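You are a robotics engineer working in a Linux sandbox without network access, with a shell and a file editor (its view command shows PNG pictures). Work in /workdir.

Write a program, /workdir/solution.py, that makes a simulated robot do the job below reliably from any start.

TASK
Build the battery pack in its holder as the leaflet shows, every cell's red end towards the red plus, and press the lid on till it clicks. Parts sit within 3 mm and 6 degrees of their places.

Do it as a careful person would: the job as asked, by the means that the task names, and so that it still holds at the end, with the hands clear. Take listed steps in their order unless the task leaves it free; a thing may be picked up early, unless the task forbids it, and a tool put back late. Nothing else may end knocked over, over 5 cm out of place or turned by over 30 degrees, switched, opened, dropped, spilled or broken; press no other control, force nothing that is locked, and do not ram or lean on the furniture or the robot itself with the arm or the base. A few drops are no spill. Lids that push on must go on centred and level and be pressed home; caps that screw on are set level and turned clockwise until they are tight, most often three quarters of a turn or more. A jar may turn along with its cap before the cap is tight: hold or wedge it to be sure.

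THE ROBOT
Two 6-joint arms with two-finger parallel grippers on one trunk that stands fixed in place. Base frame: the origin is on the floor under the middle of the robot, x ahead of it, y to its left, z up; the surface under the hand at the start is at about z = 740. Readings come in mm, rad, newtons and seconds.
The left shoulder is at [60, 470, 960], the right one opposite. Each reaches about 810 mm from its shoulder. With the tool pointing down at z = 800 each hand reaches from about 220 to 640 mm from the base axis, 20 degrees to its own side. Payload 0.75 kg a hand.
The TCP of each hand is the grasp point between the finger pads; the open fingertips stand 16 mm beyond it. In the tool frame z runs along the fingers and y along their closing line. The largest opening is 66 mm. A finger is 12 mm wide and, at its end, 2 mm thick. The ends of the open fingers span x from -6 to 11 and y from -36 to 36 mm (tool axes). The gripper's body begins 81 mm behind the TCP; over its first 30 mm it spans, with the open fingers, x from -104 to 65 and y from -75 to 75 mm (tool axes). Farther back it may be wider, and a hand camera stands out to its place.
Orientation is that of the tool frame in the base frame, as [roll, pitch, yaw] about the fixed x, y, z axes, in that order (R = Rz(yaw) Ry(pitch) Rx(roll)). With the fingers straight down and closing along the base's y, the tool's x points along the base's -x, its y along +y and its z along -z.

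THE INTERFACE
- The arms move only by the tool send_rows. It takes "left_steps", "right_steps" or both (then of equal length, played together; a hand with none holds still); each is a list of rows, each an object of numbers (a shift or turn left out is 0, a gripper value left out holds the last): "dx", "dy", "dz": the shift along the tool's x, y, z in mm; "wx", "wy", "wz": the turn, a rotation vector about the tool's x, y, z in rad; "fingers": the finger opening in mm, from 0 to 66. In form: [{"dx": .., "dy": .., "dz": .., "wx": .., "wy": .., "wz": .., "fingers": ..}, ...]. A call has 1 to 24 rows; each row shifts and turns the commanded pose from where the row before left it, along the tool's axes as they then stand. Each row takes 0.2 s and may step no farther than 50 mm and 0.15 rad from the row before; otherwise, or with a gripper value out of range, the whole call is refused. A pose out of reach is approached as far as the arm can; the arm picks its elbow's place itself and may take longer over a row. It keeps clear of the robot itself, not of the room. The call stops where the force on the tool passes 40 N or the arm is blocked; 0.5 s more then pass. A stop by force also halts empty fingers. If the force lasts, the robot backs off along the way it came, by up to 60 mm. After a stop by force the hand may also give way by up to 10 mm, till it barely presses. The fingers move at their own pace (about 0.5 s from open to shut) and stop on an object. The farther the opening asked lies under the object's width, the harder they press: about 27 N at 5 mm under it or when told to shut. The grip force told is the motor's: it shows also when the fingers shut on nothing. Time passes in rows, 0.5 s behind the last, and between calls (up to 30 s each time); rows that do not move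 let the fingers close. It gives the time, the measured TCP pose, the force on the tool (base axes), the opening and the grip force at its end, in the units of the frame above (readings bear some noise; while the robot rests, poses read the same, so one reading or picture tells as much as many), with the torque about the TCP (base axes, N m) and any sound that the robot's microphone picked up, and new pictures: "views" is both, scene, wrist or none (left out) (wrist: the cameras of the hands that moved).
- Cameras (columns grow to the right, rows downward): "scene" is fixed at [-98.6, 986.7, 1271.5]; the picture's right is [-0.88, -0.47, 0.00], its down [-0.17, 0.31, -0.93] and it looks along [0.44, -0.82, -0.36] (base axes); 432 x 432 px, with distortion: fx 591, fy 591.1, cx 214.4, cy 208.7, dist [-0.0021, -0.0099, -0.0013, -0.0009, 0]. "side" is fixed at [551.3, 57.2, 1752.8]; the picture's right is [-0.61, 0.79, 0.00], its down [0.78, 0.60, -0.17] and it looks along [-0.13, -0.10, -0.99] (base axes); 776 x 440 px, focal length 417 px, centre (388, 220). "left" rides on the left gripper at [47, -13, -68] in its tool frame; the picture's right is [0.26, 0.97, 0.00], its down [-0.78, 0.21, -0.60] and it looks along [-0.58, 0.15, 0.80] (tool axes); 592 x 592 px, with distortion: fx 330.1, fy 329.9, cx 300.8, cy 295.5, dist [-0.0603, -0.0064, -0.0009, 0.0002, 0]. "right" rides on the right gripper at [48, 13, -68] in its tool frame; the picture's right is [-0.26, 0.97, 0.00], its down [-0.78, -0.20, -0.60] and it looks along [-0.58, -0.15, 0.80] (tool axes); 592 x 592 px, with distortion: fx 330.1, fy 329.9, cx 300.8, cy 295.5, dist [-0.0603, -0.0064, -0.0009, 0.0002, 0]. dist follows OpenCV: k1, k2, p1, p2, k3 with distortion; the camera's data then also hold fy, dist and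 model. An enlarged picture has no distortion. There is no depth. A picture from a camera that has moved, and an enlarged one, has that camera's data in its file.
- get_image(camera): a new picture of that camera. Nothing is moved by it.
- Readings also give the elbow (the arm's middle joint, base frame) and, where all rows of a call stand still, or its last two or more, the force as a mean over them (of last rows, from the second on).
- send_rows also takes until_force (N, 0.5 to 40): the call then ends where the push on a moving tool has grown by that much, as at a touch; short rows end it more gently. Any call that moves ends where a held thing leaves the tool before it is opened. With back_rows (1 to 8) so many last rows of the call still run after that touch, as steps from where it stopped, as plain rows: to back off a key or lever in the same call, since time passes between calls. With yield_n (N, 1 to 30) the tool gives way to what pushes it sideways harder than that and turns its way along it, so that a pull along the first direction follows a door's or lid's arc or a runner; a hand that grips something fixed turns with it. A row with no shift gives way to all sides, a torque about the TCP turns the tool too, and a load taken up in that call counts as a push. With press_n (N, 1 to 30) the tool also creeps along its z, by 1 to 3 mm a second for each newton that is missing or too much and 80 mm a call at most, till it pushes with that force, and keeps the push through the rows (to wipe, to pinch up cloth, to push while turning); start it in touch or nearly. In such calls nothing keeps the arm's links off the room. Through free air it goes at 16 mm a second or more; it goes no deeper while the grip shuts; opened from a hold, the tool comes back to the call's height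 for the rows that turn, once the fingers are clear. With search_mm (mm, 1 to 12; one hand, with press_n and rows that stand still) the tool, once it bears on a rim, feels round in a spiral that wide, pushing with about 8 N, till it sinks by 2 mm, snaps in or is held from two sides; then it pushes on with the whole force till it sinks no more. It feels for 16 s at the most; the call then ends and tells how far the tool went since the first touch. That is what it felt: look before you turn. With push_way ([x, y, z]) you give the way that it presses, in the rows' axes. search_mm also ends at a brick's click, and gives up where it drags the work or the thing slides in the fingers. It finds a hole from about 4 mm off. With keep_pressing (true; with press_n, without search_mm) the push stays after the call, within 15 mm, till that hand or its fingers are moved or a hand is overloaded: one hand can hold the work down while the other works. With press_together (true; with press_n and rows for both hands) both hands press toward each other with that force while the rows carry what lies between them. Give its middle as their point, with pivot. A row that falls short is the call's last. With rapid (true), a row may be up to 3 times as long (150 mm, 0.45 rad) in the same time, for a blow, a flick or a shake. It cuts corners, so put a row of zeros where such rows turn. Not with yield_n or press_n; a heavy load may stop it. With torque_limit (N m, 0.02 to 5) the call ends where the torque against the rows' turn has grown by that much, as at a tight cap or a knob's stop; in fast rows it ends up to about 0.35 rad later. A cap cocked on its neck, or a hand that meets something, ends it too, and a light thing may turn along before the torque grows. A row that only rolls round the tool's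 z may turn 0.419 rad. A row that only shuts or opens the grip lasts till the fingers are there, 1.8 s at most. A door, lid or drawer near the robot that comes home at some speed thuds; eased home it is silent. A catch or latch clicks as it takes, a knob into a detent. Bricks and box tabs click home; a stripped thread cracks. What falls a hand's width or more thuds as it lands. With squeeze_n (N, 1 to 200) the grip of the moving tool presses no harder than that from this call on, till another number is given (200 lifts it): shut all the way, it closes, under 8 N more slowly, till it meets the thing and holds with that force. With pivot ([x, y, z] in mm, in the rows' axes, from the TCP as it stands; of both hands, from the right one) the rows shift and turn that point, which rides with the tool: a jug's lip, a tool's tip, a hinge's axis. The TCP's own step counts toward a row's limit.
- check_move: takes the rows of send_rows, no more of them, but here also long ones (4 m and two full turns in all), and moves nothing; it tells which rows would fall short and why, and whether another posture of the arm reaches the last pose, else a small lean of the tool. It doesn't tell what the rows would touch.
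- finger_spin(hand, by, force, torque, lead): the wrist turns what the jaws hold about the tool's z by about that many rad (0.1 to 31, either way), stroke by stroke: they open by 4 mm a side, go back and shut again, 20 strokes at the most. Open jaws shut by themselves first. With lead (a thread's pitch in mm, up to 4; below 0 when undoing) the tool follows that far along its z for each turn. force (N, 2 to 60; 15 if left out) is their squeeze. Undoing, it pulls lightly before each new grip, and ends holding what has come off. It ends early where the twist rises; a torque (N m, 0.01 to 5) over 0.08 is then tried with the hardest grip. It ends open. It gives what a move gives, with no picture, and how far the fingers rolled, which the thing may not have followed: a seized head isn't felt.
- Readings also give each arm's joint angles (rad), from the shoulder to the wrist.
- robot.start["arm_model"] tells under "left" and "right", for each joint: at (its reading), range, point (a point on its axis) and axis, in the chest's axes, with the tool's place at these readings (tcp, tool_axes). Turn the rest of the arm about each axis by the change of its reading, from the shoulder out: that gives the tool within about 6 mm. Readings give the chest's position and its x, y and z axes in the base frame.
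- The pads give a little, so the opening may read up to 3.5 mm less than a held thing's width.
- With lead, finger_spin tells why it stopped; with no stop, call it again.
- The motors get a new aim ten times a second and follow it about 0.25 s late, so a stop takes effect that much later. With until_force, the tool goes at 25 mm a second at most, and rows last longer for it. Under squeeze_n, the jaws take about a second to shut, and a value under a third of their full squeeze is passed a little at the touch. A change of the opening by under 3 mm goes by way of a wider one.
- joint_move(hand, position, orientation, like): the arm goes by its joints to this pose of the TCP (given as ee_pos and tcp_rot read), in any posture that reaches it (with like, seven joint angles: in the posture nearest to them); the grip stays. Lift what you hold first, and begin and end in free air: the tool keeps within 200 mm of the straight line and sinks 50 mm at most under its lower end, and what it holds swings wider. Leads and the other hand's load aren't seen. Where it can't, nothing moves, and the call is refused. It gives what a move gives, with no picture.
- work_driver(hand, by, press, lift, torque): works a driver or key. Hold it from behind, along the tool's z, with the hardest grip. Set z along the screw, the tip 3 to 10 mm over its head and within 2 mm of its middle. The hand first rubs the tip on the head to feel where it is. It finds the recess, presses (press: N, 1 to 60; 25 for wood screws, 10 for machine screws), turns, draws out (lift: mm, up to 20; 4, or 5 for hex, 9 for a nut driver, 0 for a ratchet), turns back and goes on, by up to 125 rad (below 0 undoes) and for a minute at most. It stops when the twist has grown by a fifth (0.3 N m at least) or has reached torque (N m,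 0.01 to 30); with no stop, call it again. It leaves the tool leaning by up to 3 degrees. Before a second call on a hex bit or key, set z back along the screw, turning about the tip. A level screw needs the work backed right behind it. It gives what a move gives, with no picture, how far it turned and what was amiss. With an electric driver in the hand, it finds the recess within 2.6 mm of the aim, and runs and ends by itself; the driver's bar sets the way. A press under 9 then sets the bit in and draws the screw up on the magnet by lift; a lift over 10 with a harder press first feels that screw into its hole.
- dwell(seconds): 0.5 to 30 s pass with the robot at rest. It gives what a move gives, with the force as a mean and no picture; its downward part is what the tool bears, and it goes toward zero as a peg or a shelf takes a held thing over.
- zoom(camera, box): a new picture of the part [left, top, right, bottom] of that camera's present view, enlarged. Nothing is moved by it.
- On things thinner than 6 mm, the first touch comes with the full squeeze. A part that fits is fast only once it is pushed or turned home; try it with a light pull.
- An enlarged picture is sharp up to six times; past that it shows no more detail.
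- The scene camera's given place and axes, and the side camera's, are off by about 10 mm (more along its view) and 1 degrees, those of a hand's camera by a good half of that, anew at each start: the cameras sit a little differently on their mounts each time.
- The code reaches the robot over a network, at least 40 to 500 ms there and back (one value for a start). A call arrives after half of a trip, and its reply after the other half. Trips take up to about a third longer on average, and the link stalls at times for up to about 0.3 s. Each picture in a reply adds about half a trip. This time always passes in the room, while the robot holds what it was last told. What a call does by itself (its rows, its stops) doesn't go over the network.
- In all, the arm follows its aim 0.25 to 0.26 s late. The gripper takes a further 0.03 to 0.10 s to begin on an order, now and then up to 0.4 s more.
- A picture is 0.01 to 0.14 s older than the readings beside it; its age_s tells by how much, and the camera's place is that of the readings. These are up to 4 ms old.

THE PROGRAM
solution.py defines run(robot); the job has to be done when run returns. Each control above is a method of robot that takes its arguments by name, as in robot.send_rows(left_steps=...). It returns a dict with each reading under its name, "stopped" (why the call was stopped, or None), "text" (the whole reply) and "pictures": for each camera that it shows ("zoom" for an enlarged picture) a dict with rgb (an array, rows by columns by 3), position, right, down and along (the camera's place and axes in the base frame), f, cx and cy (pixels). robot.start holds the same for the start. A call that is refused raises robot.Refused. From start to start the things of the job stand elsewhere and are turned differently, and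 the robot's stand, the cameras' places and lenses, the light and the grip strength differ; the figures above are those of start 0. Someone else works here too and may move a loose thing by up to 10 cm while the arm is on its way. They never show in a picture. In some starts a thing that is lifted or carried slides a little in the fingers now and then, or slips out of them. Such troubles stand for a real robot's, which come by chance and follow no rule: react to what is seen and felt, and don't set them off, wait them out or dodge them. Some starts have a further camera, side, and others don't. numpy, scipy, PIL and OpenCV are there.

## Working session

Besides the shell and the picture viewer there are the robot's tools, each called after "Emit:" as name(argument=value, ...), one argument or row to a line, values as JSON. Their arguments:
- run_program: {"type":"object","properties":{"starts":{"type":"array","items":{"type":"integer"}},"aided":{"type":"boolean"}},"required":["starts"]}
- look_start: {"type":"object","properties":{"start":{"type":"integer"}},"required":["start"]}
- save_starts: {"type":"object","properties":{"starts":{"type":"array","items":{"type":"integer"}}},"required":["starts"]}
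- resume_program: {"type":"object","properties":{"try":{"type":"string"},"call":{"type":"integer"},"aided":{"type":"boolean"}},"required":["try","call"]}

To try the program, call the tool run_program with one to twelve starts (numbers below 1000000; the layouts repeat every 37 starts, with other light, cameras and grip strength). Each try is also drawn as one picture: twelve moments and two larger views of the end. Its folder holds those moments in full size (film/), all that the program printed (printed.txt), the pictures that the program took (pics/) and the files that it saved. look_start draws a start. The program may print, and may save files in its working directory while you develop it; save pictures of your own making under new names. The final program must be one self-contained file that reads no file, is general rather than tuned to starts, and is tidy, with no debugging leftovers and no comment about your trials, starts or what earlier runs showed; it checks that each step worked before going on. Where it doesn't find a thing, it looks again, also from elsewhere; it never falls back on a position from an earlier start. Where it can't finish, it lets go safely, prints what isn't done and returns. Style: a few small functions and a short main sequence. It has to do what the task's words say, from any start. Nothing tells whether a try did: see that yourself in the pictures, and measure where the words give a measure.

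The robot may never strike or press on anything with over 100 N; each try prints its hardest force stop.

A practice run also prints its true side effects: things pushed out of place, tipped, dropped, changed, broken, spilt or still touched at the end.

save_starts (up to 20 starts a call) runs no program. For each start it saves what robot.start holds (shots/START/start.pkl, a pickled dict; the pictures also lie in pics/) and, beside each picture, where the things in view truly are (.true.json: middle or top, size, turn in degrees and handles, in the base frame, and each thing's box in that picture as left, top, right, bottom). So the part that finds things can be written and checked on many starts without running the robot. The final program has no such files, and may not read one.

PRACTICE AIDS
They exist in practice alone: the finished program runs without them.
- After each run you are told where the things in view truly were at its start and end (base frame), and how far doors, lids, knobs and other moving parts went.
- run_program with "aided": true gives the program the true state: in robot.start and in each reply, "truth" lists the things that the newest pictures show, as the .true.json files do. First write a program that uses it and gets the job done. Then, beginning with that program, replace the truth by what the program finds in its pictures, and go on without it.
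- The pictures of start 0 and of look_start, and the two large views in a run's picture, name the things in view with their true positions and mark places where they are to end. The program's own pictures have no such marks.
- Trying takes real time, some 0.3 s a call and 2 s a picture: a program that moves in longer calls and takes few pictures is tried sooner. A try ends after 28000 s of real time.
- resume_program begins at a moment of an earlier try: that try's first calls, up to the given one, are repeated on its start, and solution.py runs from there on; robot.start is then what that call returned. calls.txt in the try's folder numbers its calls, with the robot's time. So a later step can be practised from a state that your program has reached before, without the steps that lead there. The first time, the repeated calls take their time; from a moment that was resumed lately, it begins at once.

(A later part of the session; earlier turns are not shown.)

Emit:
run_program(
  starts=[229,190,261,269,273,277,279,285,286,288,292,293],
)

```text
start 229: the program ran to its end; ended at 1648 s after 1106 calls; force stops 1, the hardest at 40 N; side effects: none; picture: runs/034_start229/film.png
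truly, at the start (base frame, mm): grey pack shell middle [362.0, 30.0, 746.0], turned -87.0 degrees; nickel contact plate middle [481.0, 344.0, 755.0], turned -90.0 degrees; nickel contact plate middle [481.0, 304.0, 755.0], turned -90.0 degrees; nickel contact plate middle [481.0, 264.0, 755.0], turned -90.0 degrees; nickel contact plate middle [481.0, 224.0, 755.0], turned -90.0 degrees; green guard board middle [536.0, 284.0, 755.0], turned -90.0 degrees; blue pack connector middle [307.0, 243.0, 749.0], turned 51.0 degrees; white thermal cutout middle [327.0, 183.0, 748.0], turned 146.0 degrees; lithium cell middle [423.0, -161.0, 755.0], turned -92.0 degrees; lithium cell middle [420.0, -245.0, 755.0], turned 88.0 degrees; lithium cell middle [461.0, -162.0, 755.0], turned -92.0 degrees; lithium cell middle [458.0, -246.0, 755.0], turned -92.0 degrees; lithium cell middle [499.0, -163.0, 755.0], turned 88.0 degrees; lithium cell middle [496.0, -247.0, 755.0], turned -92.0 degrees; lithium cell middle [537.0, -164.0, 755.0], turned 88.0 degrees; lithium cell middle [534.0, -248.0, 755.0], turned -92.0 degrees
truly, at the end (base frame, mm): grey pack shell middle [509.0, 40.0, 754.0], turned -90.0 degrees; nickel contact plate middle [495.0, -64.0, 760.0], turned -90.0 degrees; nickel contact plate middle [495.0, 5.0, 760.0], turned -91.0 degrees; nickel contact plate middle [495.0, 74.0, 760.0], turned -90.0 degrees; green guard board middle [539.0, 80.0, 760.0], turned -90.0 degrees; blue pack connector middle [538.0, -7.0, 760.0], turned 90.0 degrees; white thermal cutout middle [539.0, -49.0, 759.0], turned -88.0 degrees; lithium cell middle [517.0, -29.0, 760.0], turned -90.0 degrees; lithium cell middle [517.0, 109.0, 760.0], turned -90.0 degrees; lithium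 cell middle [517.0, 40.0, 760.0], turned -90.0 degrees; lithium cell middle [495.0, -29.0, 760.0], turned -90.0 degrees; lithium cell middle [472.0, 40.0, 760.0], turned -90.0 degrees; lithium cell middle [495.0, 108.0, 760.0], turned -90.0 degrees; lithium cell middle [472.0, -29.0, 760.0], turned -90.0 degrees; lithium cell middle [472.0, 109.0, 760.0], turned -90.0 degrees; lithium cell middle [495.0, 40.0, 760.0], turned -90.0 degrees
Trying again: the cell is no longer where it was
Trying again: the cell is no longer where it was
The pack is built and its lid has clicked.

start 190: the program ran to its end; ended at 1957 s after 1438 calls; force stops 0; side effects: none; picture: runs/034_start190/film.png
truly, at the start (base frame, mm): grey pack shell middle [407.0, 34.0, 746.0], turned -112.0 degrees; nickel contact plate middle [459.0, 353.0, 755.0], turned -76.0 degrees; nickel contact plate middle [468.0, 314.0, 755.0], turned -76.0 degrees; nickel contact plate middle [477.0, 275.0, 755.0], turned -76.0 degrees; nickel contact plate middle [487.0, 236.0, 755.0], turned -76.0 degrees; green guard board middle [526.0, 308.0, 755.0], turned -76.0 degrees; blue pack connector middle [634.0, 71.0, 749.0], turned 80.0 degrees; white thermal cutout middle [391.0, 238.0, 748.0], turned -66.0 degrees; lithium cell middle [485.0, -177.0, 755.0], turned -89.0 degrees; lithium cell middle [486.0, -261.0, 755.0], turned 91.0 degrees; lithium cell middle [523.0, -177.0, 755.0], turned -89.0 degrees; lithium cell middle [524.0, -261.0, 755.0], turned -89.0 degrees; lithium cell middle [561.0, -176.0, 755.0], turned 91.0 degrees; lithium cell middle [562.0, -260.0, 755.0], turned -89.0 degrees; lithium cell middle [599.0, -175.0, 755.0], turned 91.0 degrees; lithium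 cell middle [600.0, -259.0, 755.0], turned -89.0 degrees
truly, at the end (base frame, mm): grey pack shell middle [559.0, 40.0, 754.0], turned -90.0 degrees; nickel contact plate middle [545.0, -64.0, 760.0], turned -90.0 degrees; nickel contact plate middle [544.0, 5.0, 760.0], turned -90.0 degrees; nickel contact plate middle [545.0, 74.0, 760.0], turned -90.0 degrees; nickel contact plate middle [544.0, 144.0, 760.0], turned -90.0 degrees; green guard board middle [589.0, 79.0, 760.0], turned -90.0 degrees; blue pack connector middle [589.0, -6.0, 760.0], turned 90.0 degrees; white thermal cutout middle [589.0, -49.0, 759.0], turned 90.0 degrees; lithium cell middle [567.0, 40.0, 760.0], turned -90.0 degrees; lithium cell middle [567.0, 108.0, 760.0], turned -90.0 degrees; lithium cell middle [566.0, -29.0, 760.0], turned -90.0 degrees; lithium cell middle [545.0, 108.0, 760.0], turned -90.0 degrees; lithium cell middle [522.0, 110.0, 760.0], turned -90.0 degrees; lithium cell middle [545.0, 39.0, 760.0], turned -90.0 degrees; lithium cell middle [523.0, 40.0, 760.0], turned -90.0 degrees; lithium cell middle [545.0, -30.0, 760.0], turned -90.0 degrees
Trying again: the cell is not in the hand
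Trying again: the lid is not in the hand
The pack is built and its lid has clicked.

start 261: the program ran to its end; ended at 1466 s after 878 calls; force stops 0; side effects: none; picture: runs/034_start261/film.png
truly, at the start (base frame, mm): grey pack shell middle [405.0, 79.0, 746.0], turned -97.0 degrees; nickel contact plate middle [487.0, 361.0, 755.0], turned -84.0 degrees; nickel contact plate middle [491.0, 322.0, 755.0], turned -84.0 degrees; nickel contact plate middle [496.0, 282.0, 755.0], turned -84.0 degrees; nickel contact plate middle [500.0, 242.0, 755.0], turned -84.0 degrees; green guard board middle [548.0, 308.0, 755.0], turned -84.0 degrees; blue pack connector middle [391.0, 323.0, 749.0], turned 59.0 degrees; white thermal cutout middle [648.0, 54.0, 748.0], turned 107.0 degrees; lithium cell middle [446.0, -173.0, 755.0], turned -88.0 degrees; lithium cell middle [449.0, -257.0, 755.0], turned 92.0 degrees; lithium cell middle [484.0, -172.0, 755.0], turned -88.0 degrees; lithium cell middle [487.0, -256.0, 755.0], turned -88.0 degrees; lithium cell middle [522.0, -171.0, 755.0], turned 92.0 degrees; lithium cell middle [525.0, -255.0, 755.0], turned -88.0 degrees; lithium cell middle [560.0, -170.0, 755.0], turned 92.0 degrees; lithium cell middle [563.0, -254.0, 755.0], turned -88.0 degrees
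truly, at the end (base frame, mm): grey pack shell middle [558.0, 40.0, 754.0], turned -90.0 degrees; nickel contact plate middle [543.0, -64.0, 760.0], turned -90.0 degrees; nickel contact plate middle [544.0, 5.0, 760.0], turned -90.0 degrees; nickel contact plate middle [543.0, 74.0, 760.0], turned -90.0 degrees; nickel contact plate middle [544.0, 143.0, 760.0], turned -90.0 degrees; green guard board middle [588.0, 80.0, 760.0], turned -90.0 degrees; blue pack connector middle [588.0, -7.0, 760.0], turned 91.0 degrees; white thermal cutout middle [437.0, -22.0, 745.0], turned 106.0 degrees; lithium cell middle [446.0, -173.0, 755.0], turned -88.0 degrees; lithium cell middle [449.0, -257.0, 755.0], turned 92.0 degrees; lithium cell middle [484.0, -172.0, 755.0], turned -88.0 degrees; lithium cell middle [487.0, -256.0, 755.0], turned -88.0 degrees; lithium cell middle [522.0, -171.0, 755.0], turned 92.0 degrees; lithium cell middle [525.0, -255.0, 755.0], turned -88.0 degrees; lithium cell middle [560.0, -170.0, 755.0], turned 92.0 degrees; lithium cell middle [563.0, -254.0, 755.0], turned -88.0 degrees
Trying again: the fingers did not get down
Trying again: no cutout was found within reach
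Trying again: no cutout was found within reach
Trying again: no cutout was found within reach
Stopped: a cutout could not be put in. Not put in: lid, cutout, cell, cell, cell, cell, cell, cell, cell, cell, cell.

start 269: the program ran to its end; ended at 1302 s after 902 calls; force stops 0; side effects: none; picture: runs/034_start269/film.png
truly, at the start (base frame, mm): grey pack shell middle [304.0, 13.0, 746.0], turned -98.0 degrees; nickel contact plate middle [397.0, 302.0, 755.0], turned -96.0 degrees; nickel contact plate middle [393.0, 262.0, 755.0], turned -96.0 degrees; nickel contact plate middle [388.0, 222.0, 755.0], turned -96.0 degrees; nickel contact plate middle [384.0, 183.0, 755.0], turned -96.0 degrees; green guard board middle [445.0, 236.0, 755.0], turned -96.0 degrees; blue pack connector middle [509.0, 307.0, 749.0], turned -103.0 degrees; white thermal cutout middle [300.0, 163.0, 748.0], turned 25.0 degrees; lithium cell middle [353.0, -204.0, 755.0], turned -95.0 degrees; lithium cell middle [345.0, -288.0, 755.0], turned 85.0 degrees; lithium cell middle [390.0, -208.0, 755.0], turned -95.0 degrees; lithium cell middle [383.0, -291.0, 755.0], turned -95.0 degrees; lithium cell middle [428.0, -211.0, 755.0], turned 85.0 degrees; lithium cell middle [420.0, -295.0, 755.0], turned -95.0 degrees; lithium cell middle [466.0, -215.0, 755.0], turned 85.0 degrees; lithium cell middle [458.0, -298.0, 755.0], turned -95.0 degrees
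truly, at the end (base frame, mm): grey pack shell middle [459.0, -10.0, 754.0], turned -90.0 degrees; nickel contact plate middle [445.0, -114.0, 760.0], turned -90.0 degrees; nickel contact plate middle [445.0, -44.0, 760.0], turned -90.0 degrees; green guard board middle [489.0, 31.0, 760.0], turned -90.0 degrees; blue pack connector middle [489.0, -55.0, 760.0], turned -90.0 degrees; white thermal cutout middle [489.0, -98.0, 759.0], turned 90.0 degrees; lithium cell middle [444.0, 60.0, 760.0], turned -90.0 degrees; lithium cell middle [467.0, 59.0, 760.0], turned -90.0 degrees; lithium cell middle [467.0, -10.0, 760.0], turned -90.0 degrees; lithium cell middle [422.0, -79.0, 760.0], turned -90.0 degrees; lithium cell middle [444.0, -9.0, 760.0], turned -90.0 degrees; lithium cell middle [423.0, -10.0, 760.0], turned -90.0 degrees; lithium cell middle [422.0, 59.0, 760.0], turned -90.0 degrees; lithium cell middle [444.0, -78.0, 760.0], turned -90.0 degrees; lithium cell middle [467.0, -78.0, 760.0], turned -90.0 degrees; black pack lid middle [455.0, -10.0, 769.0], turned -90.0 degrees
Trying again: the plate has moved
The pack is built and its lid has clicked.

start 273: the program ran to its end; ended at 1747 s after 1252 calls; force stops 2, the hardest at 40 N; side effects: none; picture: runs/034_start273/film.png
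truly, at the start (base frame, mm): grey pack shell middle [418.0, 90.0, 746.0], turned -90.0 degrees; nickel contact plate middle [530.0, 402.0, 755.0], turned -93.0 degrees; nickel contact plate middle [528.0, 362.0, 755.0], turned -93.0 degrees; nickel contact plate middle [526.0, 322.0, 755.0], turned -93.0 degrees; nickel contact plate middle [524.0, 282.0, 755.0], turned -93.0 degrees; green guard board middle [582.0, 339.0, 755.0], turned -93.0 degrees; blue pack connector middle [402.0, 294.0, 749.0], turned -168.0 degrees; white thermal cutout middle [434.0, 262.0, 748.0], turned -180.0 degrees; lithium cell middle [432.0, -98.0, 755.0], turned -107.0 degrees; lithium cell middle [407.0, -179.0, 755.0], turned 73.0 degrees; lithium cell middle [468.0, -109.0, 755.0], turned -107.0 degrees; lithium cell middle [444.0, -190.0, 755.0], turned -107.0 degrees; lithium cell middle [504.0, -121.0, 755.0], turned 73.0 degrees; lithium cell middle [480.0, -201.0, 755.0], turned -107.0 degrees; lithium cell middle [541.0, -132.0, 755.0], turned 73.0 degrees; lithium cell middle [516.0, -212.0, 755.0], turned -107.0 degrees
truly, at the end (base frame, mm): grey pack shell middle [559.0, 89.0, 754.0], turned -90.0 degrees; nickel contact plate middle [545.0, -14.0, 760.0], turned -90.0 degrees; nickel contact plate middle [545.0, 55.0, 760.0], turned -90.0 degrees; nickel contact plate middle [545.0, 124.0, 760.0], turned -90.0 degrees; nickel contact plate middle [545.0, 193.0, 760.0], turned -90.0 degrees; green guard board middle [589.0, 129.0, 760.0], turned -90.0 degrees; blue pack connector middle [589.0, 43.0, 760.0], turned -90.0 degrees; white thermal cutout middle [589.0, 1.0, 759.0], turned -90.0 degrees; lithium cell middle [567.0, 158.0, 760.0], turned -90.0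 degrees; lithium cell middle [567.0, 20.0, 760.0], turned -90.0 degrees; lithium cell middle [567.0, 89.0, 760.0], turned -90.0 degrees; lithium cell middle [545.0, 158.0, 760.0], turned -90.0 degrees; lithium cell middle [522.0, 158.0, 760.0], turned -90.0 degrees; lithium cell middle [545.0, 89.0, 760.0], turned -90.0 degrees; lithium cell middle [523.0, 20.0, 760.0], turned -90.0 degrees; lithium cell middle [544.0, 20.0, 760.0], turned -90.0 degrees
The pack is built and its lid has clicked.

start 277: the program ran to its end; ended at 1953 s after 1347 calls; force stops 0; side effects: none; picture: runs/034_start277/film.png
truly, at the start (base frame, mm): grey pack shell middle [363.0, 108.0, 746.0], turned -83.0 degrees; nickel contact plate middle [474.0, 428.0, 755.0], turned -97.0 degrees; nickel contact plate middle [469.0, 388.0, 755.0], turned -97.0 degrees; nickel contact plate middle [464.0, 348.0, 755.0], turned -97.0 degrees; nickel contact plate middle [459.0, 309.0, 755.0], turned -97.0 degrees; green guard board middle [521.0, 361.0, 755.0], turned -97.0 degrees; blue pack connector middle [321.0, 334.0, 749.0], turned 13.0 degrees; white thermal cutout middle [371.0, 380.0, 748.0], turned -88.0 degrees; lithium cell middle [464.0, -114.0, 755.0], turned -90.0 degrees; lithium cell middle [464.0, -198.0, 755.0], turned 90.0 degrees; lithium cell middle [502.0, -113.0, 755.0], turned -90.0 degrees; lithium cell middle [502.0, -197.0, 755.0], turned -90.0 degrees; lithium cell middle [540.0, -113.0, 755.0], turned 90.0 degrees; lithium cell middle [540.0, -197.0, 755.0], turned -90.0 degrees; lithium cell middle [578.0, -113.0, 755.0], turned 90.0 degrees; lithium cell middle [578.0, -197.0, 755.0], turned -90.0 degrees
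truly, at the end (base frame, mm): grey pack shell middle [509.0, 90.0, 754.0], turned -90.0 degrees; nickel contact plate middle [494.0, -14.0, 760.0], turned -90.0 degrees; nickel contact plate middle [495.0, 55.0, 760.0], turned -90.0 degrees; nickel contact plate middle [494.0, 124.0, 760.0], turned -89.0 degrees; nickel contact plate middle [494.0, 193.0, 760.0], turned -89.0 degrees; green guard board middle [539.0, 130.0, 760.0], turned -90.0 degrees; blue pack connector middle [538.0, 44.0, 760.0], turned 90.0 degrees; white thermal cutout middle [539.0, 2.0, 759.0], turned 90.0 degrees; lithium cell middle [517.0, 159.0, 760.0], turned -90.0 degrees; lithium cell middle [517.0, 21.0, 760.0], turned -90.0 degrees; lithium cell middle [516.0, 89.0, 760.0], turned -90.0 degrees; lithium cell middle [494.0, 158.0, 760.0], turned -90.0 degrees; lithium cell middle [472.0, 158.0, 760.0], turned -90.0 degrees; lithium cell middle [495.0, 89.0, 760.0], turned -90.0 degrees; lithium cell middle [473.0, 21.0, 760.0], turned -90.0 degrees; lithium cell middle [472.0, 89.0, 760.0], turned -90.0 degrees
The pack is built and its lid has clicked.

start 279: the program ran to its end; ended at 1464 s after 989 calls; force stops 0; side effects: none; picture: runs/034_start279/film.png
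truly, at the start (base frame, mm): grey pack shell middle [365.0, -108.0, 746.0], turned -96.0 degrees; nickel contact plate middle [518.0, 229.0, 755.0], turned -91.0 degrees; nickel contact plate middle [517.0, 189.0, 755.0], turned -91.0 degrees; nickel contact plate middle [516.0, 149.0, 755.0], turned -91.0 degrees; nickel contact plate middle [515.0, 109.0, 755.0], turned -91.0 degrees; green guard board middle [571.0, 168.0, 755.0], turned -91.0 degrees; blue pack connector middle [420.0, 94.0, 749.0], turned -15.0 degrees; white thermal cutout middle [413.0, 54.0, 748.0], turned 168.0 degrees; lithium cell middle [400.0, -304.0, 755.0], turned -100.0 degrees; lithium cell middle [385.0, -387.0, 755.0], turned 80.0 degrees; lithium cell middle [437.0, -311.0, 755.0], turned -100.0 degrees; lithium cell middle [422.0, -394.0, 755.0], turned -100.0 degrees; lithium cell middle [475.0, -318.0, 755.0], turned 80.0 degrees; lithium cell middle [460.0, -400.0, 755.0], turned -100.0 degrees; lithium cell middle [512.0, -324.0, 755.0], turned 80.0 degrees; lithium cell middle [497.0, -407.0, 755.0], turned -100.0 degrees
truly, at the end (base frame, mm): grey pack shell middle [509.0, -110.0, 754.0], turned -90.0 degrees; nickel contact plate middle [494.0, -75.0, 760.0], turned -90.0 degrees; nickel contact plate middle [494.0, -144.0, 760.0], turned -89.0 degrees; nickel contact plate middle [494.0, -213.0, 760.0], turned -90.0 degrees; nickel contact plate middle [494.0, -6.0, 760.0], turned -90.0 degrees; green guard board middle [538.0, -70.0, 760.0], turned -90.0 degrees; blue pack connector middle [538.0, -155.0, 760.0], turned -90.0 degrees; white thermal cutout middle [538.0, -198.0, 759.0], turned -89.0 degrees; lithium cell middle [472.0, -179.0, 760.0], turned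 -90.0 degrees; lithium cell middle [516.0, -40.0, 760.0], turned -90.0 degrees; lithium cell middle [494.0, -40.0, 760.0], turned -90.0 degrees; lithium cell middle [472.0, -110.0, 760.0], turned -90.0 degrees; lithium cell middle [516.0, -109.0, 760.0], turned -90.0 degrees; lithium cell middle [472.0, -41.0, 760.0], turned -90.0 degrees; lithium cell middle [493.0, -109.0, 760.0], turned -90.0 degrees; lithium cell middle [494.0, -178.0, 760.0], turned -90.0 degrees
Trying again: the cell is not in the hand
The pack is built and its lid has clicked.

start 285: the program ran to its end; ended at 1639 s after 989 calls; force stops 0; side effects: none; picture: runs/034_start285/film.png
truly, at the start (base frame, mm): grey pack shell middle [303.0, 140.0, 746.0], turned -83.0 degrees; nickel contact plate middle [442.0, 321.0, 755.0], turned -84.0 degrees; nickel contact plate middle [446.0, 281.0, 755.0], turned -84.0 degrees; nickel contact plate middle [450.0, 241.0, 755.0], turned -84.0 degrees; nickel contact plate middle [454.0, 202.0, 755.0], turned -84.0 degrees; green guard board middle [503.0, 267.0, 755.0], turned -84.0 degrees; blue pack connector middle [354.0, 283.0, 749.0], turned -174.0 degrees; white thermal cutout middle [434.0, 143.0, 748.0], turned -71.0 degrees; lithium cell middle [318.0, -246.0, 755.0], turned -89.0 degrees; lithium cell middle [320.0, -330.0, 755.0], turned 91.0 degrees; lithium cell middle [356.0, -245.0, 755.0], turned -89.0 degrees; lithium cell middle [358.0, -329.0, 755.0], turned -89.0 degrees; lithium cell middle [394.0, -244.0, 755.0], turned 91.0 degrees; lithium cell middle [396.0, -328.0, 755.0], turned -89.0 degrees; lithium cell middle [432.0, -243.0, 755.0], turned 91.0 degrees; lithium cell middle [434.0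, -327.0, 755.0], turned -89.0 degrees
truly, at the end (base frame, mm): grey pack shell middle [459.0, -11.0, 754.0], turned -90.0 degrees; nickel contact plate middle [445.0, -114.0, 760.0], turned -90.0 degrees; nickel contact plate middle [445.0, -45.0, 760.0], turned -90.0 degrees; nickel contact plate middle [445.0, 24.0, 760.0], turned -90.0 degrees; nickel contact plate middle [445.0, 93.0, 760.0], turned -90.0 degrees; green guard board middle [489.0, 29.0, 760.0], turned -90.0 degrees; blue pack connector middle [489.0, -57.0, 760.0], turned -90.0 degrees; white thermal cutout middle [489.0, -98.0, 759.0], turned -90.0 degrees; lithium cell middle [422.0, -80.0, 760.0], turned -90.0 degrees; lithium cell middle [467.0, 59.0, 760.0], turned -90.0 degrees; lithium cell middle [422.0, 59.0, 760.0], turned -90.0 degrees; lithium cell middle [422.0, -11.0, 760.0], turned -90.0 degrees; lithium cell middle [467.0, -10.0, 760.0], turned -90.0 degrees; lithium cell middle [445.0, -80.0, 760.0], turned -90.0 degrees; lithium cell middle [467.0, -80.0, 760.0], turned -90.0 degrees; lithium cell middle [445.0, -10.0, 760.0], turned -90.0 degrees
Trying again: the shell is no longer where it was
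The pack is built and its lid has clicked.

start 286: the program ran to its end; ended at 1687 s after 1072 calls; force stops 0; side effects: none; picture: runs/034_start286/film.png
truly, at the start (base frame, mm): grey pack shell middle [313.0, -75.0, 746.0], turned 89.0 degrees; nickel contact plate middle [405.0, 273.0, 755.0], turned -99.0 degrees; nickel contact plate middle [399.0, 233.0, 755.0], turned -99.0 degrees; nickel contact plate middle [392.0, 194.0, 755.0], turned -99.0 degrees; nickel contact plate middle [386.0, 154.0, 755.0], turned -99.0 degrees; green guard board middle [450.0, 205.0, 755.0], turned -99.0 degrees; blue pack connector middle [532.0, 10.0, 749.0], turned -110.0 degrees; white thermal cutout middle [537.0, 175.0, 748.0], turned 133.0 degrees; lithium cell middle [338.0, -290.0, 755.0], turned -87.0 degrees; lithium cell middle [343.0, -374.0, 755.0], turned 93.0 degrees; lithium cell middle [376.0, -288.0, 755.0], turned -87.0 degrees; lithium cell middle [381.0, -372.0, 755.0], turned -87.0 degrees; lithium cell middle [414.0, -286.0, 755.0], turned 93.0 degrees; lithium cell middle [419.0, -370.0, 755.0], turned -87.0 degrees; lithium cell middle [452.0, -284.0, 755.0], turned 93.0 degrees; lithium cell middle [457.0, -368.0, 755.0], turned -87.0 degrees
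truly, at the end (base frame, mm): grey pack shell middle [459.0, -60.0, 754.0], turned -90.0 degrees; nickel contact plate middle [444.0, -94.0, 760.0], turned -90.0 degrees; nickel contact plate middle [444.0, -25.0, 760.0], turned -90.0 degrees; nickel contact plate middle [444.0, 44.0, 760.0], turned -90.0 degrees; nickel contact plate middle [444.0, -163.0, 760.0], turned -90.0 degrees; green guard board middle [489.0, -20.0, 760.0], turned -90.0 degrees; blue pack connector middle [488.0, -106.0, 760.0], turned -90.0 degrees; white thermal cutout middle [488.0, -148.0, 759.0], turned 89.0 degrees; lithium cell middle [422.0, -129.0, 760.0], turned -90.0 degrees; lithium cell middle [466.0, 9.0, 760.0], turned -90.0 degrees; lithium cell middle [422.0, 9.0, 760.0], turned -90.0 degrees; lithium cell middle [423.0, -59.0, 760.0], turned -90.0 degrees; lithium cell middle [467.0, -59.0, 760.0], turned -90.0 degrees; lithium cell middle [444.0, -128.0, 760.0], turned -90.0 degrees; lithium cell middle [467.0, -129.0, 760.0], turned -90.0 degrees; lithium cell middle [445.0, -60.0, 760.0], turned -90.0 degrees
The pack is built and its lid has clicked.

start 288: the program ran to its end; ended at 1812 s after 1253 calls; force stops 1, the hardest at 40 N; side effects: none; picture: runs/034_start288/film.png
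truly, at the start (base frame, mm): grey pack shell middle [359.0, 22.0, 746.0], turned -99.0 degrees; nickel contact plate middle [400.0, 304.0, 755.0], turned -89.0 degrees; nickel contact plate middle [400.0, 264.0, 755.0], turned -89.0 degrees; nickel contact plate middle [401.0, 224.0, 755.0], turned -89.0 degrees; nickel contact plate middle [401.0, 184.0, 755.0], turned -89.0 degrees; green guard board middle [455.0, 245.0, 755.0], turned -89.0 degrees; blue pack connector middle [378.0, 379.0, 749.0], turned 75.0 degrees; white thermal cutout middle [322.0, 343.0, 748.0], turned 8.0 degrees; lithium cell middle [356.0, -225.0, 755.0], turned -87.0 degrees; lithium cell middle [360.0, -309.0, 755.0], turned 93.0 degrees; lithium cell middle [394.0, -223.0, 755.0], turned -87.0 degrees; lithium cell middle [398.0, -307.0, 755.0], turned -87.0 degrees; lithium cell middle [432.0, -221.0, 755.0], turned 93.0 degrees; lithium cell middle [436.0, -305.0, 755.0], turned -87.0 degrees; lithium cell middle [470.0, -219.0, 755.0], turned 93.0 degrees; lithium cell middle [474.0, -303.0, 755.0], turned -87.0 degrees
truly, at the end (base frame, mm): grey pack shell middle [509.0, -10.0, 754.0], turned -90.0 degrees; nickel contact plate middle [495.0, -113.0, 760.0], turned -90.0 degrees; nickel contact plate middle [495.0, -44.0, 760.0], turned -90.0 degrees; nickel contact plate middle [495.0, 94.0, 760.0], turned -89.0 degrees; green guard board middle [539.0, 30.0, 760.0], turned -90.0 degrees; blue pack connector middle [539.0, -56.0, 760.0], turned -90.0 degrees; white thermal cutout middle [539.0, -98.0, 759.0], turned 90.0 degrees; lithium cell middle [495.0, -78.0, 760.0], turned -90.0 degrees; lithium cell middle [517.0, 59.0, 760.0], turned -90.0 degrees; lithium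 cell middle [495.0, -10.0, 760.0], turned -90.0 degrees; lithium cell middle [472.0, -79.0, 760.0], turned -90.0 degrees; lithium cell middle [517.0, -10.0, 760.0], turned -90.0 degrees; lithium cell middle [472.0, -10.0, 760.0], turned -90.0 degrees; lithium cell middle [494.0, 59.0, 760.0], turned -90.0 degrees; lithium cell middle [473.0, 59.0, 760.0], turned -90.0 degrees; lithium cell middle [517.0, -79.0, 760.0], turned -90.0 degrees
Trying again: no connector was found within reach
Trying again: the cell is not in the hand
The pack is built and its lid has clicked.

start 292: the program ran to its end; ended at 1881 s after 982 calls; force stops 0; side effects: none; picture: runs/034_start292/film.png
truly, at the start (base frame, mm): grey pack shell middle [409.0, -61.0, 746.0], turned -114.0 degrees; nickel contact plate middle [549.0, 278.0, 755.0], turned -95.0 degrees; nickel contact plate middle [546.0, 238.0, 755.0], turned -95.0 degrees; nickel contact plate middle [542.0, 198.0, 755.0], turned -95.0 degrees; nickel contact plate middle [538.0, 158.0, 755.0], turned -95.0 degrees; green guard board middle [598.0, 213.0, 755.0], turned -95.0 degrees; blue pack connector middle [440.0, 249.0, 749.0], turned -8.0 degrees; white thermal cutout middle [357.0, 99.0, 748.0], turned 50.0 degrees; lithium cell middle [407.0, -266.0, 755.0], turned -89.0 degrees; lithium cell middle [408.0, -350.0, 755.0], turned 91.0 degrees; lithium cell middle [445.0, -266.0, 755.0], turned -89.0 degrees; lithium cell middle [446.0, -350.0, 755.0], turned -89.0 degrees; lithium cell middle [483.0, -265.0, 755.0], turned 91.0 degrees; lithium cell middle [484.0, -349.0, 755.0], turned -89.0 degrees; lithium cell middle [521.0, -265.0, 755.0], turned 91.0 degrees; lithium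 cell middle [522.0, -349.0, 755.0], turned -89.0 degrees
truly, at the end (base frame, mm): grey pack shell middle [559.0, -60.0, 754.0], turned -90.0 degrees; nickel contact plate middle [545.0, -94.0, 760.0], turned -90.0 degrees; nickel contact plate middle [545.0, -163.0, 760.0], turned -90.0 degrees; nickel contact plate middle [545.0, -25.0, 760.0], turned -90.0 degrees; nickel contact plate middle [544.0, 44.0, 760.0], turned -90.0 degrees; green guard board middle [589.0, -20.0, 760.0], turned -90.0 degrees; blue pack connector middle [589.0, -106.0, 760.0], turned 91.0 degrees; white thermal cutout middle [589.0, -148.0, 759.0], turned 90.0 degrees; lithium cell middle [545.0, -128.0, 760.0], turned -90.0 degrees; lithium cell middle [566.0, 10.0, 760.0], turned -90.0 degrees; lithium cell middle [567.0, -129.0, 760.0], turned -90.0 degrees; lithium cell middle [522.0, -129.0, 760.0], turned -90.0 degrees; lithium cell middle [567.0, -59.0, 760.0], turned -90.0 degrees; lithium cell middle [522.0, 10.0, 760.0], turned -90.0 degrees; lithium cell middle [544.0, 10.0, 760.0], turned -90.0 degrees; lithium cell middle [522.0, -60.0, 760.0], turned -90.0 degrees
Stopped: the lid is out of reach. Not put in: lid.

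start 293: the program ran to its end; ended at 1551 s after 1023 calls; force stops 0; side effects: none; picture: runs/034_start293/film.png
truly, at the start (base frame, mm): grey pack shell middle [348.0, 125.0, 746.0], turned -74.0 degrees; nickel contact plate middle [511.0, 420.0, 755.0], turned -83.0 degrees; nickel contact plate middle [516.0, 380.0, 755.0], turned -83.0 degrees; nickel contact plate middle [521.0, 340.0, 755.0], turned -83.0 degrees; nickel contact plate middle [525.0, 301.0, 755.0], turned -83.0 degrees; green guard board middle [573.0, 367.0, 755.0], turned -83.0 degrees; blue pack connector middle [608.0, 213.0, 749.0], turned 60.0 degrees; white thermal cutout middle [639.0, 129.0, 748.0], turned -78.0 degrees; lithium cell middle [340.0, -146.0, 755.0], turned -85.0 degrees; lithium cell middle [348.0, -230.0, 755.0], turned 95.0 degrees; lithium cell middle [378.0, -143.0, 755.0], turned -85.0 degrees; lithium cell middle [386.0, -226.0, 755.0], turned -85.0 degrees; lithium cell middle [416.0, -139.0, 755.0], turned 95.0 degrees; lithium cell middle [424.0, -223.0, 755.0], turned -85.0 degrees; lithium cell middle [454.0, -136.0, 755.0], turned 95.0 degrees; lithium cell middle [461.0, -219.0, 755.0], turned -85.0 degrees
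truly, at the end (base frame, mm): grey pack shell middle [509.0, 89.0, 754.0], turned -90.0 degrees; nickel contact plate middle [495.0, -14.0, 760.0], turned -90.0 degrees; nickel contact plate middle [495.0, 55.0, 760.0], turned -90.0 degrees; nickel contact plate middle [495.0, 124.0, 760.0], turned -90.0 degrees; nickel contact plate middle [495.0, 193.0, 760.0], turned -91.0 degrees; green guard board middle [539.0, 129.0, 760.0], turned -90.0 degrees; blue pack connector middle [539.0, 43.0, 760.0], turned -90.0 degrees; lithium cell middle [517.0, 158.0, 760.0], turned -90.0 degrees; lithium cell middle [517.0, 20.0, 760.0], turned -90.0 degrees; lithium cell middle [517.0, 89.0, 760.0], turned -90.0 degrees; lithium cell middle [472.0, 159.0, 760.0], turned -90.0 degrees; lithium cell middle [495.0, 90.0, 760.0], turned -90.0 degrees; lithium cell middle [472.0, 21.0, 760.0], turned -90.0 degrees; lithium cell middle [494.0, 21.0, 760.0], turned -90.0 degrees; lithium cell middle [472.0, 90.0, 760.0], turned -90.0 degrees; lithium cell middle [495.0, 158.0, 760.0], turned -90.0 degrees
Trying again: the cell is not in the hand
The pack is built and its lid has clicked.
```

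```bash
cd /workdir; cat runs/034_start292/printed.txt | tail -20; cat runs/034_start261/printed.txt | tail -20; wc -l src/*; tail -15 runs/034_start292/calls.txt; cat d14.py
```

```text
Stopped: the lid is out of reach. Not put in: lid.
Trying again: the fingers did not get down
Trying again: no cutout was found within reach
Trying again: no cutout was found within reach
Trying again: no cutout was found within reach
Stopped: a cutout could not be put in. Not put in: lid, cutout, cell, cell, cell, cell, cell, cell, cell, cell, cell.
  101 src/a_math.py
  154 src/b_shapes.py
  265 src/c_sight.py
  109 src/d_world.py
   78 src/e_kin.py
  205 src/f_arm.py
   77 src/f_world.py
  307 src/g_look.py
  107 src/h_plan.py
  319 src/i_hands.py
   34 src/j_main.py
 1756 total
968 1848.7 s send_rows
969 1849.9 s send_rows
970 1851.1 s send_rows
971 1852.3 s send_rows
972 1853.5 s send_rows
973 1854.8 s send_rows
974 1858.4 s send_rows
975 1860.3 s send_rows
976 1862.6 s send_rows
977 1864.4 s send_rows
978 1870.2 s send_rows
979 1872.2 s send_rows
980 1873.8 s dwell
981 1874.3 s get_image
982 1881.2 s send_rows
import glob,cv2,numpy as np,re,sys
s,a,b=map(int,sys.argv[1:4]); k=int(sys.argv[4]) if len(sys.argv)>4 else 5; run=sys.argv[5] if len(sys.argv)>5 else '033'
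F=sorted(glob.glob(f'runs/{run}_start{s}/pics/*_[lr]*t.png'),key=lambda f:int(re.search(r'pics/(\d+)',f)[1])); T=[]
for f in F:
    n=int(re.search(r'pics/(\d+)',f)[1])
    if a<=n<=b:
        im=cv2.resize(cv2.imread(f),(1320//k,)*2,interpolation=cv2.INTER_AREA); cv2.putText(im,str(n)+f.split('_')[-1][0],(2,16),0,.6,(0,255,255),2); T.append(im)
T+=[0*T[0]]*(-len(T)%k)
cv2.imwrite('tmp/m.png',np.vstack([np.hstack(T[i:i+k]) for i in range(0,len(T),k)])); print(len(T))
```

```bash
cd /workdir; cat src/i_hands.py src/j_main.py
```

```text
# ---------------------------------------------------------------- taking and putting

JOLTED = spread_of(1.5, 1.5, 1, 3, 3, 2)
ASKEW = spread_of(3, 3, 4, 8, 8, 5)
RESTING = spread_of(.9, .9, .3, 1.5, .5, 1.2)
# How deep each kind of part goes into its seat, and the aims that are tried in turn where it catches.
DEPTH = {"shell": 6.1, "plate": 10, "board": 8, "connector": 10, "cutout": 8, "cell": 18, "lid": 5.5}
OFFSETS = ((0, 0), (.7, 0), (-.7, 0), (0, 0), (1.4, 0), (-1.4, 0), (0, .9), (0, -.9))
PLAIN = {kind: .7 * least for kind, least in SURE.items()} | {"connector": .77, "cutout": .65}


def confirm(view, thing):
    """Sees exactly where a loose part is, which must be about where it was."""
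    before = thing.place()
    thing.loosen(spread_of(.7, .7, .5, .1, .1, .5))
    if not view or view.moved(thing) or not view.track(thing, .75 * SURE[thing.kind], MOVED):
        thing.lose()
        raise Setback(f"the {thing.kind} is no longer where it was")
    if length(between(before, thing.place()) * (1, 1, 1, 0, 0, 60)) > 10:
        raise Setback(f"the {thing.kind} has moved")


def reach(arm, thing, grip, opening):
    """Lines the fingers up over a part, and lets them down to a grip on it."""
    goal = thing.place() @ grip
    above = raised(goal, carry(thing.place(), thing.shape.corners)[:, 2].max() - carry(goal, TIP)[2] + 7)
    arm.fingers(opening)
    arm.glide(above)
    arm.square(arm.tool, above, DEG)
    arm.approach(arm.tool, raised(goal, 2.5), 1.5)
    arm.approach(arm.tool, goal, 1.5)
    miss = (arm.tool.place() - goal)[:3, 3]
    log("reach", miss)  # dev
    if arm.reply["stopped"] or miss[2] > 2.5 or length(miss[:2]) > 4:
        raise Setback("the fingers did not get down")


def take(way):
    """Looks at a part from close by, grips it and lifts it."""
    thing, arm, grips, grip = way.thing, way.arm, way.grips, way.grip
    arm.world.use(arm).travel(raised(thing.place() @ grip, 35))
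    arm.fingers(66)
    confirm(View(arm), thing)
    goal = thing.place() @ grip
    openings = grips.width + np.array([10] if thing.kind == "cell" else [10, 14, 18])
    tightness = [ease(arm, thing.place()[None], grip[None], each + 6, [thing]).item() for each in openings]
    try:
        reach(arm, thing, grip, openings[(tightness - .01 * openings).argmin()])
        if thing.parent is None and thing.place()[2, 3] > TABLE + 12:
            arm.world.stands.append(thing.place()[:3, 3])
        arm.grasp(thing, grips)
        arm.lift(34)
        watch(arm)
    except Setback:
        arm.failures.append(goal)
        raise


def watch(arm):
    """Checks that the part is still in the hand, and refines where it and the pack are."""
    arm.check_hold()
    view = View(arm)
    see_pack(view)
    arm.held.loosen(arm.grips.slid / 200)
    view.track(arm.held, .4, arm.grips.slid, .12)


def release(arm, base, rest, opening):
    """Lets go of the held part, which should then be at a pose on a base."""
    thing, arm.held = arm.held, None
    arm.fingers(opening)
    thing.put(base, rest, JOLTED / 4)
    arm.lift(34)
    arm.fingers(66)


def views_of(arm, things):
    """The present view, and then views from other sides of whichever thing is first in a list."""
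    other, = set(arm.world.arms) - {arm}
    for looker, distance in ((arm, None), (arm, 170), (other, 170), (other, 220), (arm, 220)):
        if view := look_at(arm.world, things[0].place()[:3, 3], distance, [looker]) if distance else View(arm):
            see_pack(view)
            yield view


def see_seat(view, thing):
    """The sighting of a thing in its seat, or caught askew there if that shows clearly better; and its shift."""
    def shift(sighting):
        return inverse(view.seen(thing.place())) @ sighting.place

    thing.put(*thing.seat, RESTING)
    thing.known = True
    best, prop = view.match(thing), DEPTH[thing.kind] / 2
    tips = [pose(z=prop * abs(side), pitch=side * prop / thing.shape.high[0]) for side in (-1, 0, 1)]
    tips += [pose(z=4, roll=roll * DEG) for roll in (-90, -45, 45, 90) if thing.kind in ("connector", "cutout")]
    least = best.support + .12
    for askew in [view.match(thing, ASKEW, tip) for tip in tips if best.support < .77]:
        if askew.support > least and carry(shift(askew), thing.shape.solids[0])[:, 2].min() > thing.shape.low[2] - 3:
            best, least = askew, askew.support
    return best, shift(best)


def misplaced(arm, things):
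    """Those of some things that no view shows in their seats; they are then known where they lie, or lost."""
    things, guesses = list(things), {}
    for view in views_of(arm, things):
        for thing in list(things):
            sighting, shift = see_seat(view, thing)
            rival, corners = guesses.get(thing, (0,))[0], thing.shape.corners
            near = length(carry(shift, corners) - corners).max() < 5
            plain = sighting.support > max(PLAIN[thing.kind], rival - .1) and sighting.amount > 6
            thing.seated = near and plain and (thing.kind != "lid" or arm.world.clicked)
            log_sight(view, thing, sighting, thing.seated); log("rest", thing.kind, thing.seated, between(np.eye(4), shift) / [1, 1, 1, DEG, DEG, DEG])  # dev
            if thing.seated:
                view.track(thing, PLAIN[thing.kind])
                things.remove(thing)
            elif sighting.amount > 6 and sighting.support > max(rival, SURE[thing.kind]):
                guesses[thing] = sighting.support, thing.local @ shift
        if not things:
            break
    for thing in things:
        thing.lose()
        if thing in guesses:
            thing.put(thing.seat[0], guesses[thing][1], JOLTED)
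            thing.known = True
    return things


def easiest(arm, places, costs):
    """Which of some poses the held part is best brought to; None if the hand reaches none."""
    thing, grips = arm.held, arm.grips
    costs = costs + ease(arm, places, inverse(thing.local)[None], grips.width + grips.spare, [thing])[:, 0]
    log("easiest", costs.min(), fmt(places[costs.argmin()]))  # dev
    return costs.argmin() if costs.min() < np.inf else None


def set_down(arm, places, costs):
    """Stands the held part on the table."""
    thing, holder, costs = arm.held, arm.world.holder, costs.clip(None, 100)
    choice = easiest(arm, places, costs)
    place = places[(arm.strain(places @ inverse(thing.local)) + costs).argmin() if choice is None else choice]
    arm.travel(raised(place, 22) @ inverse(thing.local))
    watch(arm)
    arm.glide(raised(place, 9) @ inverse(thing.local))
    arm.square(thing, raised(place, 9), .6 * DEG)
    place = pose(*(thing.place() - place)[:2, 3]) @ place
    arm.approach(thing, raised(place, 1.5), np.inf)
    arm.shift(thing, raised(thing.place(), place[2, 3] - thing.place()[2, 3] - .2), free=False)
    log("table", between(place, thing.place()) / [1, 1, 1, DEG, DEG, DEG])  # dev
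    release(arm, holder, inverse(holder.place()) @ pose(*(thing.place() - place)[:2, 3]) @ place,
            arm.grips.width + 9 if thing.shape.large else 66)
    if not any(view.track(thing, .7 * SURE[thing.kind], JOLTED) for view in views_of(arm, [thing])):
        thing.lose()


def enter(arm, rim, depth):
    """Lines the held part up over the rim of its opening and lets it down; tells whether it went in."""
    thing = arm.held
    arm.square(thing, raised(rim, 11), .4 / thing.shape.high[0])
    arm.approach(thing, raised(rim, 4.5), 1.5)
    aside = arm.approach(thing, raised(rim, 1.8), .6)
    log("above", between(rim, thing.place()) / [1, 1, 1, DEG, DEG, DEG])  # dev
    if aside > 1 or arm.reply["stopped"]:
        return False
    arm.shift(thing, raised(rim, -4), free=False)
    for _ in range(2):
        inside = rim[2, 3] - thing.place()[2, 3]
        if 1.5 < inside < depth - 1.7:
            arm.shift(thing, raised(thing.place(), max(inside - depth + .7, -5)), free=False)
    log("down", depth, between(rim, thing.place()) / [1, 1, 1, DEG, DEG, DEG])  # dev
    return rim[2, 3] - thing.place()[2, 3] > depth / 2


def insert(arm, base, seat):
    """Puts the held part into its seat on a base; tells whether it went in."""
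    thing = arm.held
    choice = easiest(arm, base.place() @ seat @ arm.grips.ends, arm.grips.end_costs)
    if choice is None:
        return False
    end = arm.grips.ends[choice]
    depth = DEPTH[thing.kind] - end[2, 3] * (thing.kind == "cell")

    def rim(offset=(0, 0)):
        return raised(base.place() @ seat @ pose(*offset) @ end, depth)

    arm.travel(pose(x=-70 * (thing.kind == "lid"), z=22) @ rim() @ inverse(thing.local))
    watch(arm)
    for offset in OFFSETS:
        arm.glide(*(raised(rim(offset), height) @ inverse(thing.local) for height in (20, 11)))
        watch(arm)
        if enter(arm, rim(offset), depth) and (thing.kind != "lid" or press(arm)):
            return True
        arm.lift(20)
        arm.check_hold()
    arm.failures.append(rim() @ inverse(thing.local))
    return False


def press(arm):
    """Presses the held lid down, harder and harder, till it clicks."""
    down = (arm.tool.place()[:3, :3].T @ (0, 0, -1)).tolist()
    for force in (8, 14, 20, 25):
        arm.send(16 * [{"dz": 0}], press_n=force, push_way=down)
        log("press", force, fmt(inverse(arm.world.shell.place()) @ arm.held.place()), arm.reply[arm.name + "_force"], arm.reply[arm.name + "_moment"], 1e3 * (arm.joints.read - arm.aim), arm.opening)  # dev
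        if any(sound in arm.reply["text"] for sound in ("snap", "click")):
            arm.world.clicked = True
            return True
    return False


def draw_nearer(world, lid):
    """Hooks the bar of a lid that lies too far for a grip, and draws it towards the robot."""
    away, arm = pose(yaw=np.pi * (lid.place()[0, 1] < 0)), world.arms[int(lid.place()[1, 3] < 0)]
    hooks = away @ np.array([pose(x, across, LID_TOP + height + 5.1 * np.sin(lean * DEG), yaw * DEG, lean * DEG)
                             @ pose(yaw=face) @ DOWN @ pose(*-TIP)
                             for x in range(-50, 51, 25) for across, height in ((26, 2.5), (20, 2.5), (16, 4.5))
                             for yaw in range(-120, -59, 15) for lean in range(14, 50, 7) for face in (0, np.pi)])
    tips = carry(hooks, TIP[None])[:, 0]
    costs = ease(arm, lid.place()[None], hooks, 0, [])[0] + (tips[:, 0] / 40) ** 2 - .3 * abs(tips[:, 1])
    if costs.min() == np.inf:
        raise Trouble("the lid is out of reach")
    hook = hooks[costs.argmin()]
    log("HOOK", costs.min(), fmt(lid.place()), fmt(hook @ DOWN), tips[costs.argmin()])  # dev
    confirm(look_at(world, lid.place()[:3, 3], 220, [arm]), lid)
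    arm.travel(raised(lid.place() @ hook, 35))
    reach(arm, lid, hook, 0)
    back, start = -(lid.place() @ away)[:3, 1], arm.tool.place()
    arm.glide(pose(*50 * back) @ start, pose(*44 * back) @ raised(start, 5), free=False)
    arm.lift(34)
    arm.fingers(66)
    lid.put(None, pose(*38 * back) @ lid.place(), 0)
    lid.lose()


def bring(way, base, seat, stops):
    """Carries a part to its seat, or else to a stopover."""
    take(way)
    if way.direct and insert(way.arm, base, seat):
        release(way.arm, base, seat, way.grips.width + way.grips.spare)
    else:
        set_down(way.arm, *stops)
        if way.direct and way.thing.shape.large:
            way.thing.lose()
        if way.direct and way.thing.kind == "lid":
            inspect(way.arm.world)


def filled(world, kind, base, seat):
    """Whether a part that was last by a seat is seen to be in it."""
    for thing in world.loose([kind]) + [thing for thing in world.missing() if thing.lost]:
        if thing.kind == kind and thing.distance((base.place() @ seat)[:3, 3]) < 10:
            thing.seat = base, seat
            return not misplaced(world.busy, [thing])
    return False


def choose(world, kind, seat, relay):
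    """Plans for a part of a kind. Where there is no way, the leaflet gets less room and the parts are sought anew."""
    survey(world)
    if loose := world.loose([kind]):
        way, stops = plan(world, [thing for thing in loose if thing.parent] or loose, seat, relay)
        log("PLAN", kind, way.cost, way.arm.name, "at", fmt(way.thing.place()), "grip", fmt(way.grip @ DOWN), "direct", way.direct)  # dev
        if way.cost < np.inf or kind == "lid":
            return way, stops
    world.front = min(world.front + 12, 124)
    for thing in world.things[1:]:
        if not thing.seated:
            thing.lose()
    raise Setback(f"no {kind} was found within reach", 3)


def install(world, kind, base, seat):
    """Brings a part of a kind to its seat, by way of the table where one grip does not do."""
    relay, tries = RELAY, 10
    for arm in world.arms:
        arm.failures.clear()
    while world.busy.held or not filled(world, kind, base, seat):
        if tries <= 0:
            raise Trouble(f"a {kind} could not be put in")
        try:
            if world.busy.held:
                set_down(world.busy, *stopovers(world, [world.busy.held]))
            way, stops = choose(world, kind, base.place() @ seat, relay)
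            if kind == "lid" and (way.taking > 14 or way.cost == np.inf):
                draw_nearer(world, way.thing)
            else:
                bring(way, base, seat, stops)
                relay *= 3
            tries -= 1
        except Setback as setback:
            print("Trying again:", setback)
            tries -= setback.tries
            log("SETBACK", setback)  # dev
            world.busy.lift(34)
            if not world.busy.held:
                world.busy.fingers(66)


def inspect(world):
    """Makes sure, before the lid hides them, that all parts are still in their seats."""
    look_at(world, world.shell.place()[:3, 3], 200, world.arms)
    for thing in misplaced(world.busy, world.things[3:]):
        install(world, thing.kind, *thing.seat)


def seats(world):
    """(kind, base, pose on that base) in the order of the leaflet."""
    shell = world.shell
    yield "shell", world.holder, pose(z=BASE)
    for bay in (-1.5, -.5, .5, 1.5):
        yield "plate", shell, pose(bay * (PITCH - .2), -LANE / 2, 11.5, 90 * DEG)
    yield "board", shell, pose(-40.2, 33.45, 11.5)
    yield "connector", shell, pose(46.3, 33.4, 11.5)
    yield "cutout", shell, pose(88.45, 33.4, 11)
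    for lane, bay in itertools.product((.5, -.5, -1.5), range(3)):
        tops = sorted(carry(thing.local, np.array([0, 0, 9]))[0] for thing in world.things if thing.kind == "plate")
        middle = np.clip((tops[bay] + tops[bay + 1]) / 2, (bay - 1) * PITCH - 1, (bay - 1) * PITCH + 1)
        yield "cell", shell, pose(middle, lane * LANE, 11.6)


# ---------------------------------------------------------------- the job

def build(world):
    calibration = Calibration(world)
    for arm in world.arms:
        calibration.learn(arm)
    for kind, base, seat in seats(world):
        install(world, kind, base, seat)
    inspect(world)
    install(world, "lid", world.shell, pose(z=7))


def finish(world):
    """Puts down what is still held, and takes the hands clear."""
    for arm in sorted(world.arms, key=lambda arm: arm is not world.busy):
        try:
            if arm.held:
                set_down(arm, *stopovers(world, [arm.held]))
            arm.park()
        except (Trouble, arm.robot.Refused) as trouble:
            print(f"The {arm.name} hand is not clear:", trouble)


def run(robot):
    world = World(robot)
    try:
        build(world)
        print("The pack is built and its lid has clicked.")
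    except Exception as trouble:
        undone = ", ".join(thing.kind for thing in world.things[1:] if not thing.seated)
        print(f"Stopped: {trouble}. Not put in: {undone}.")
    finish(world)
```

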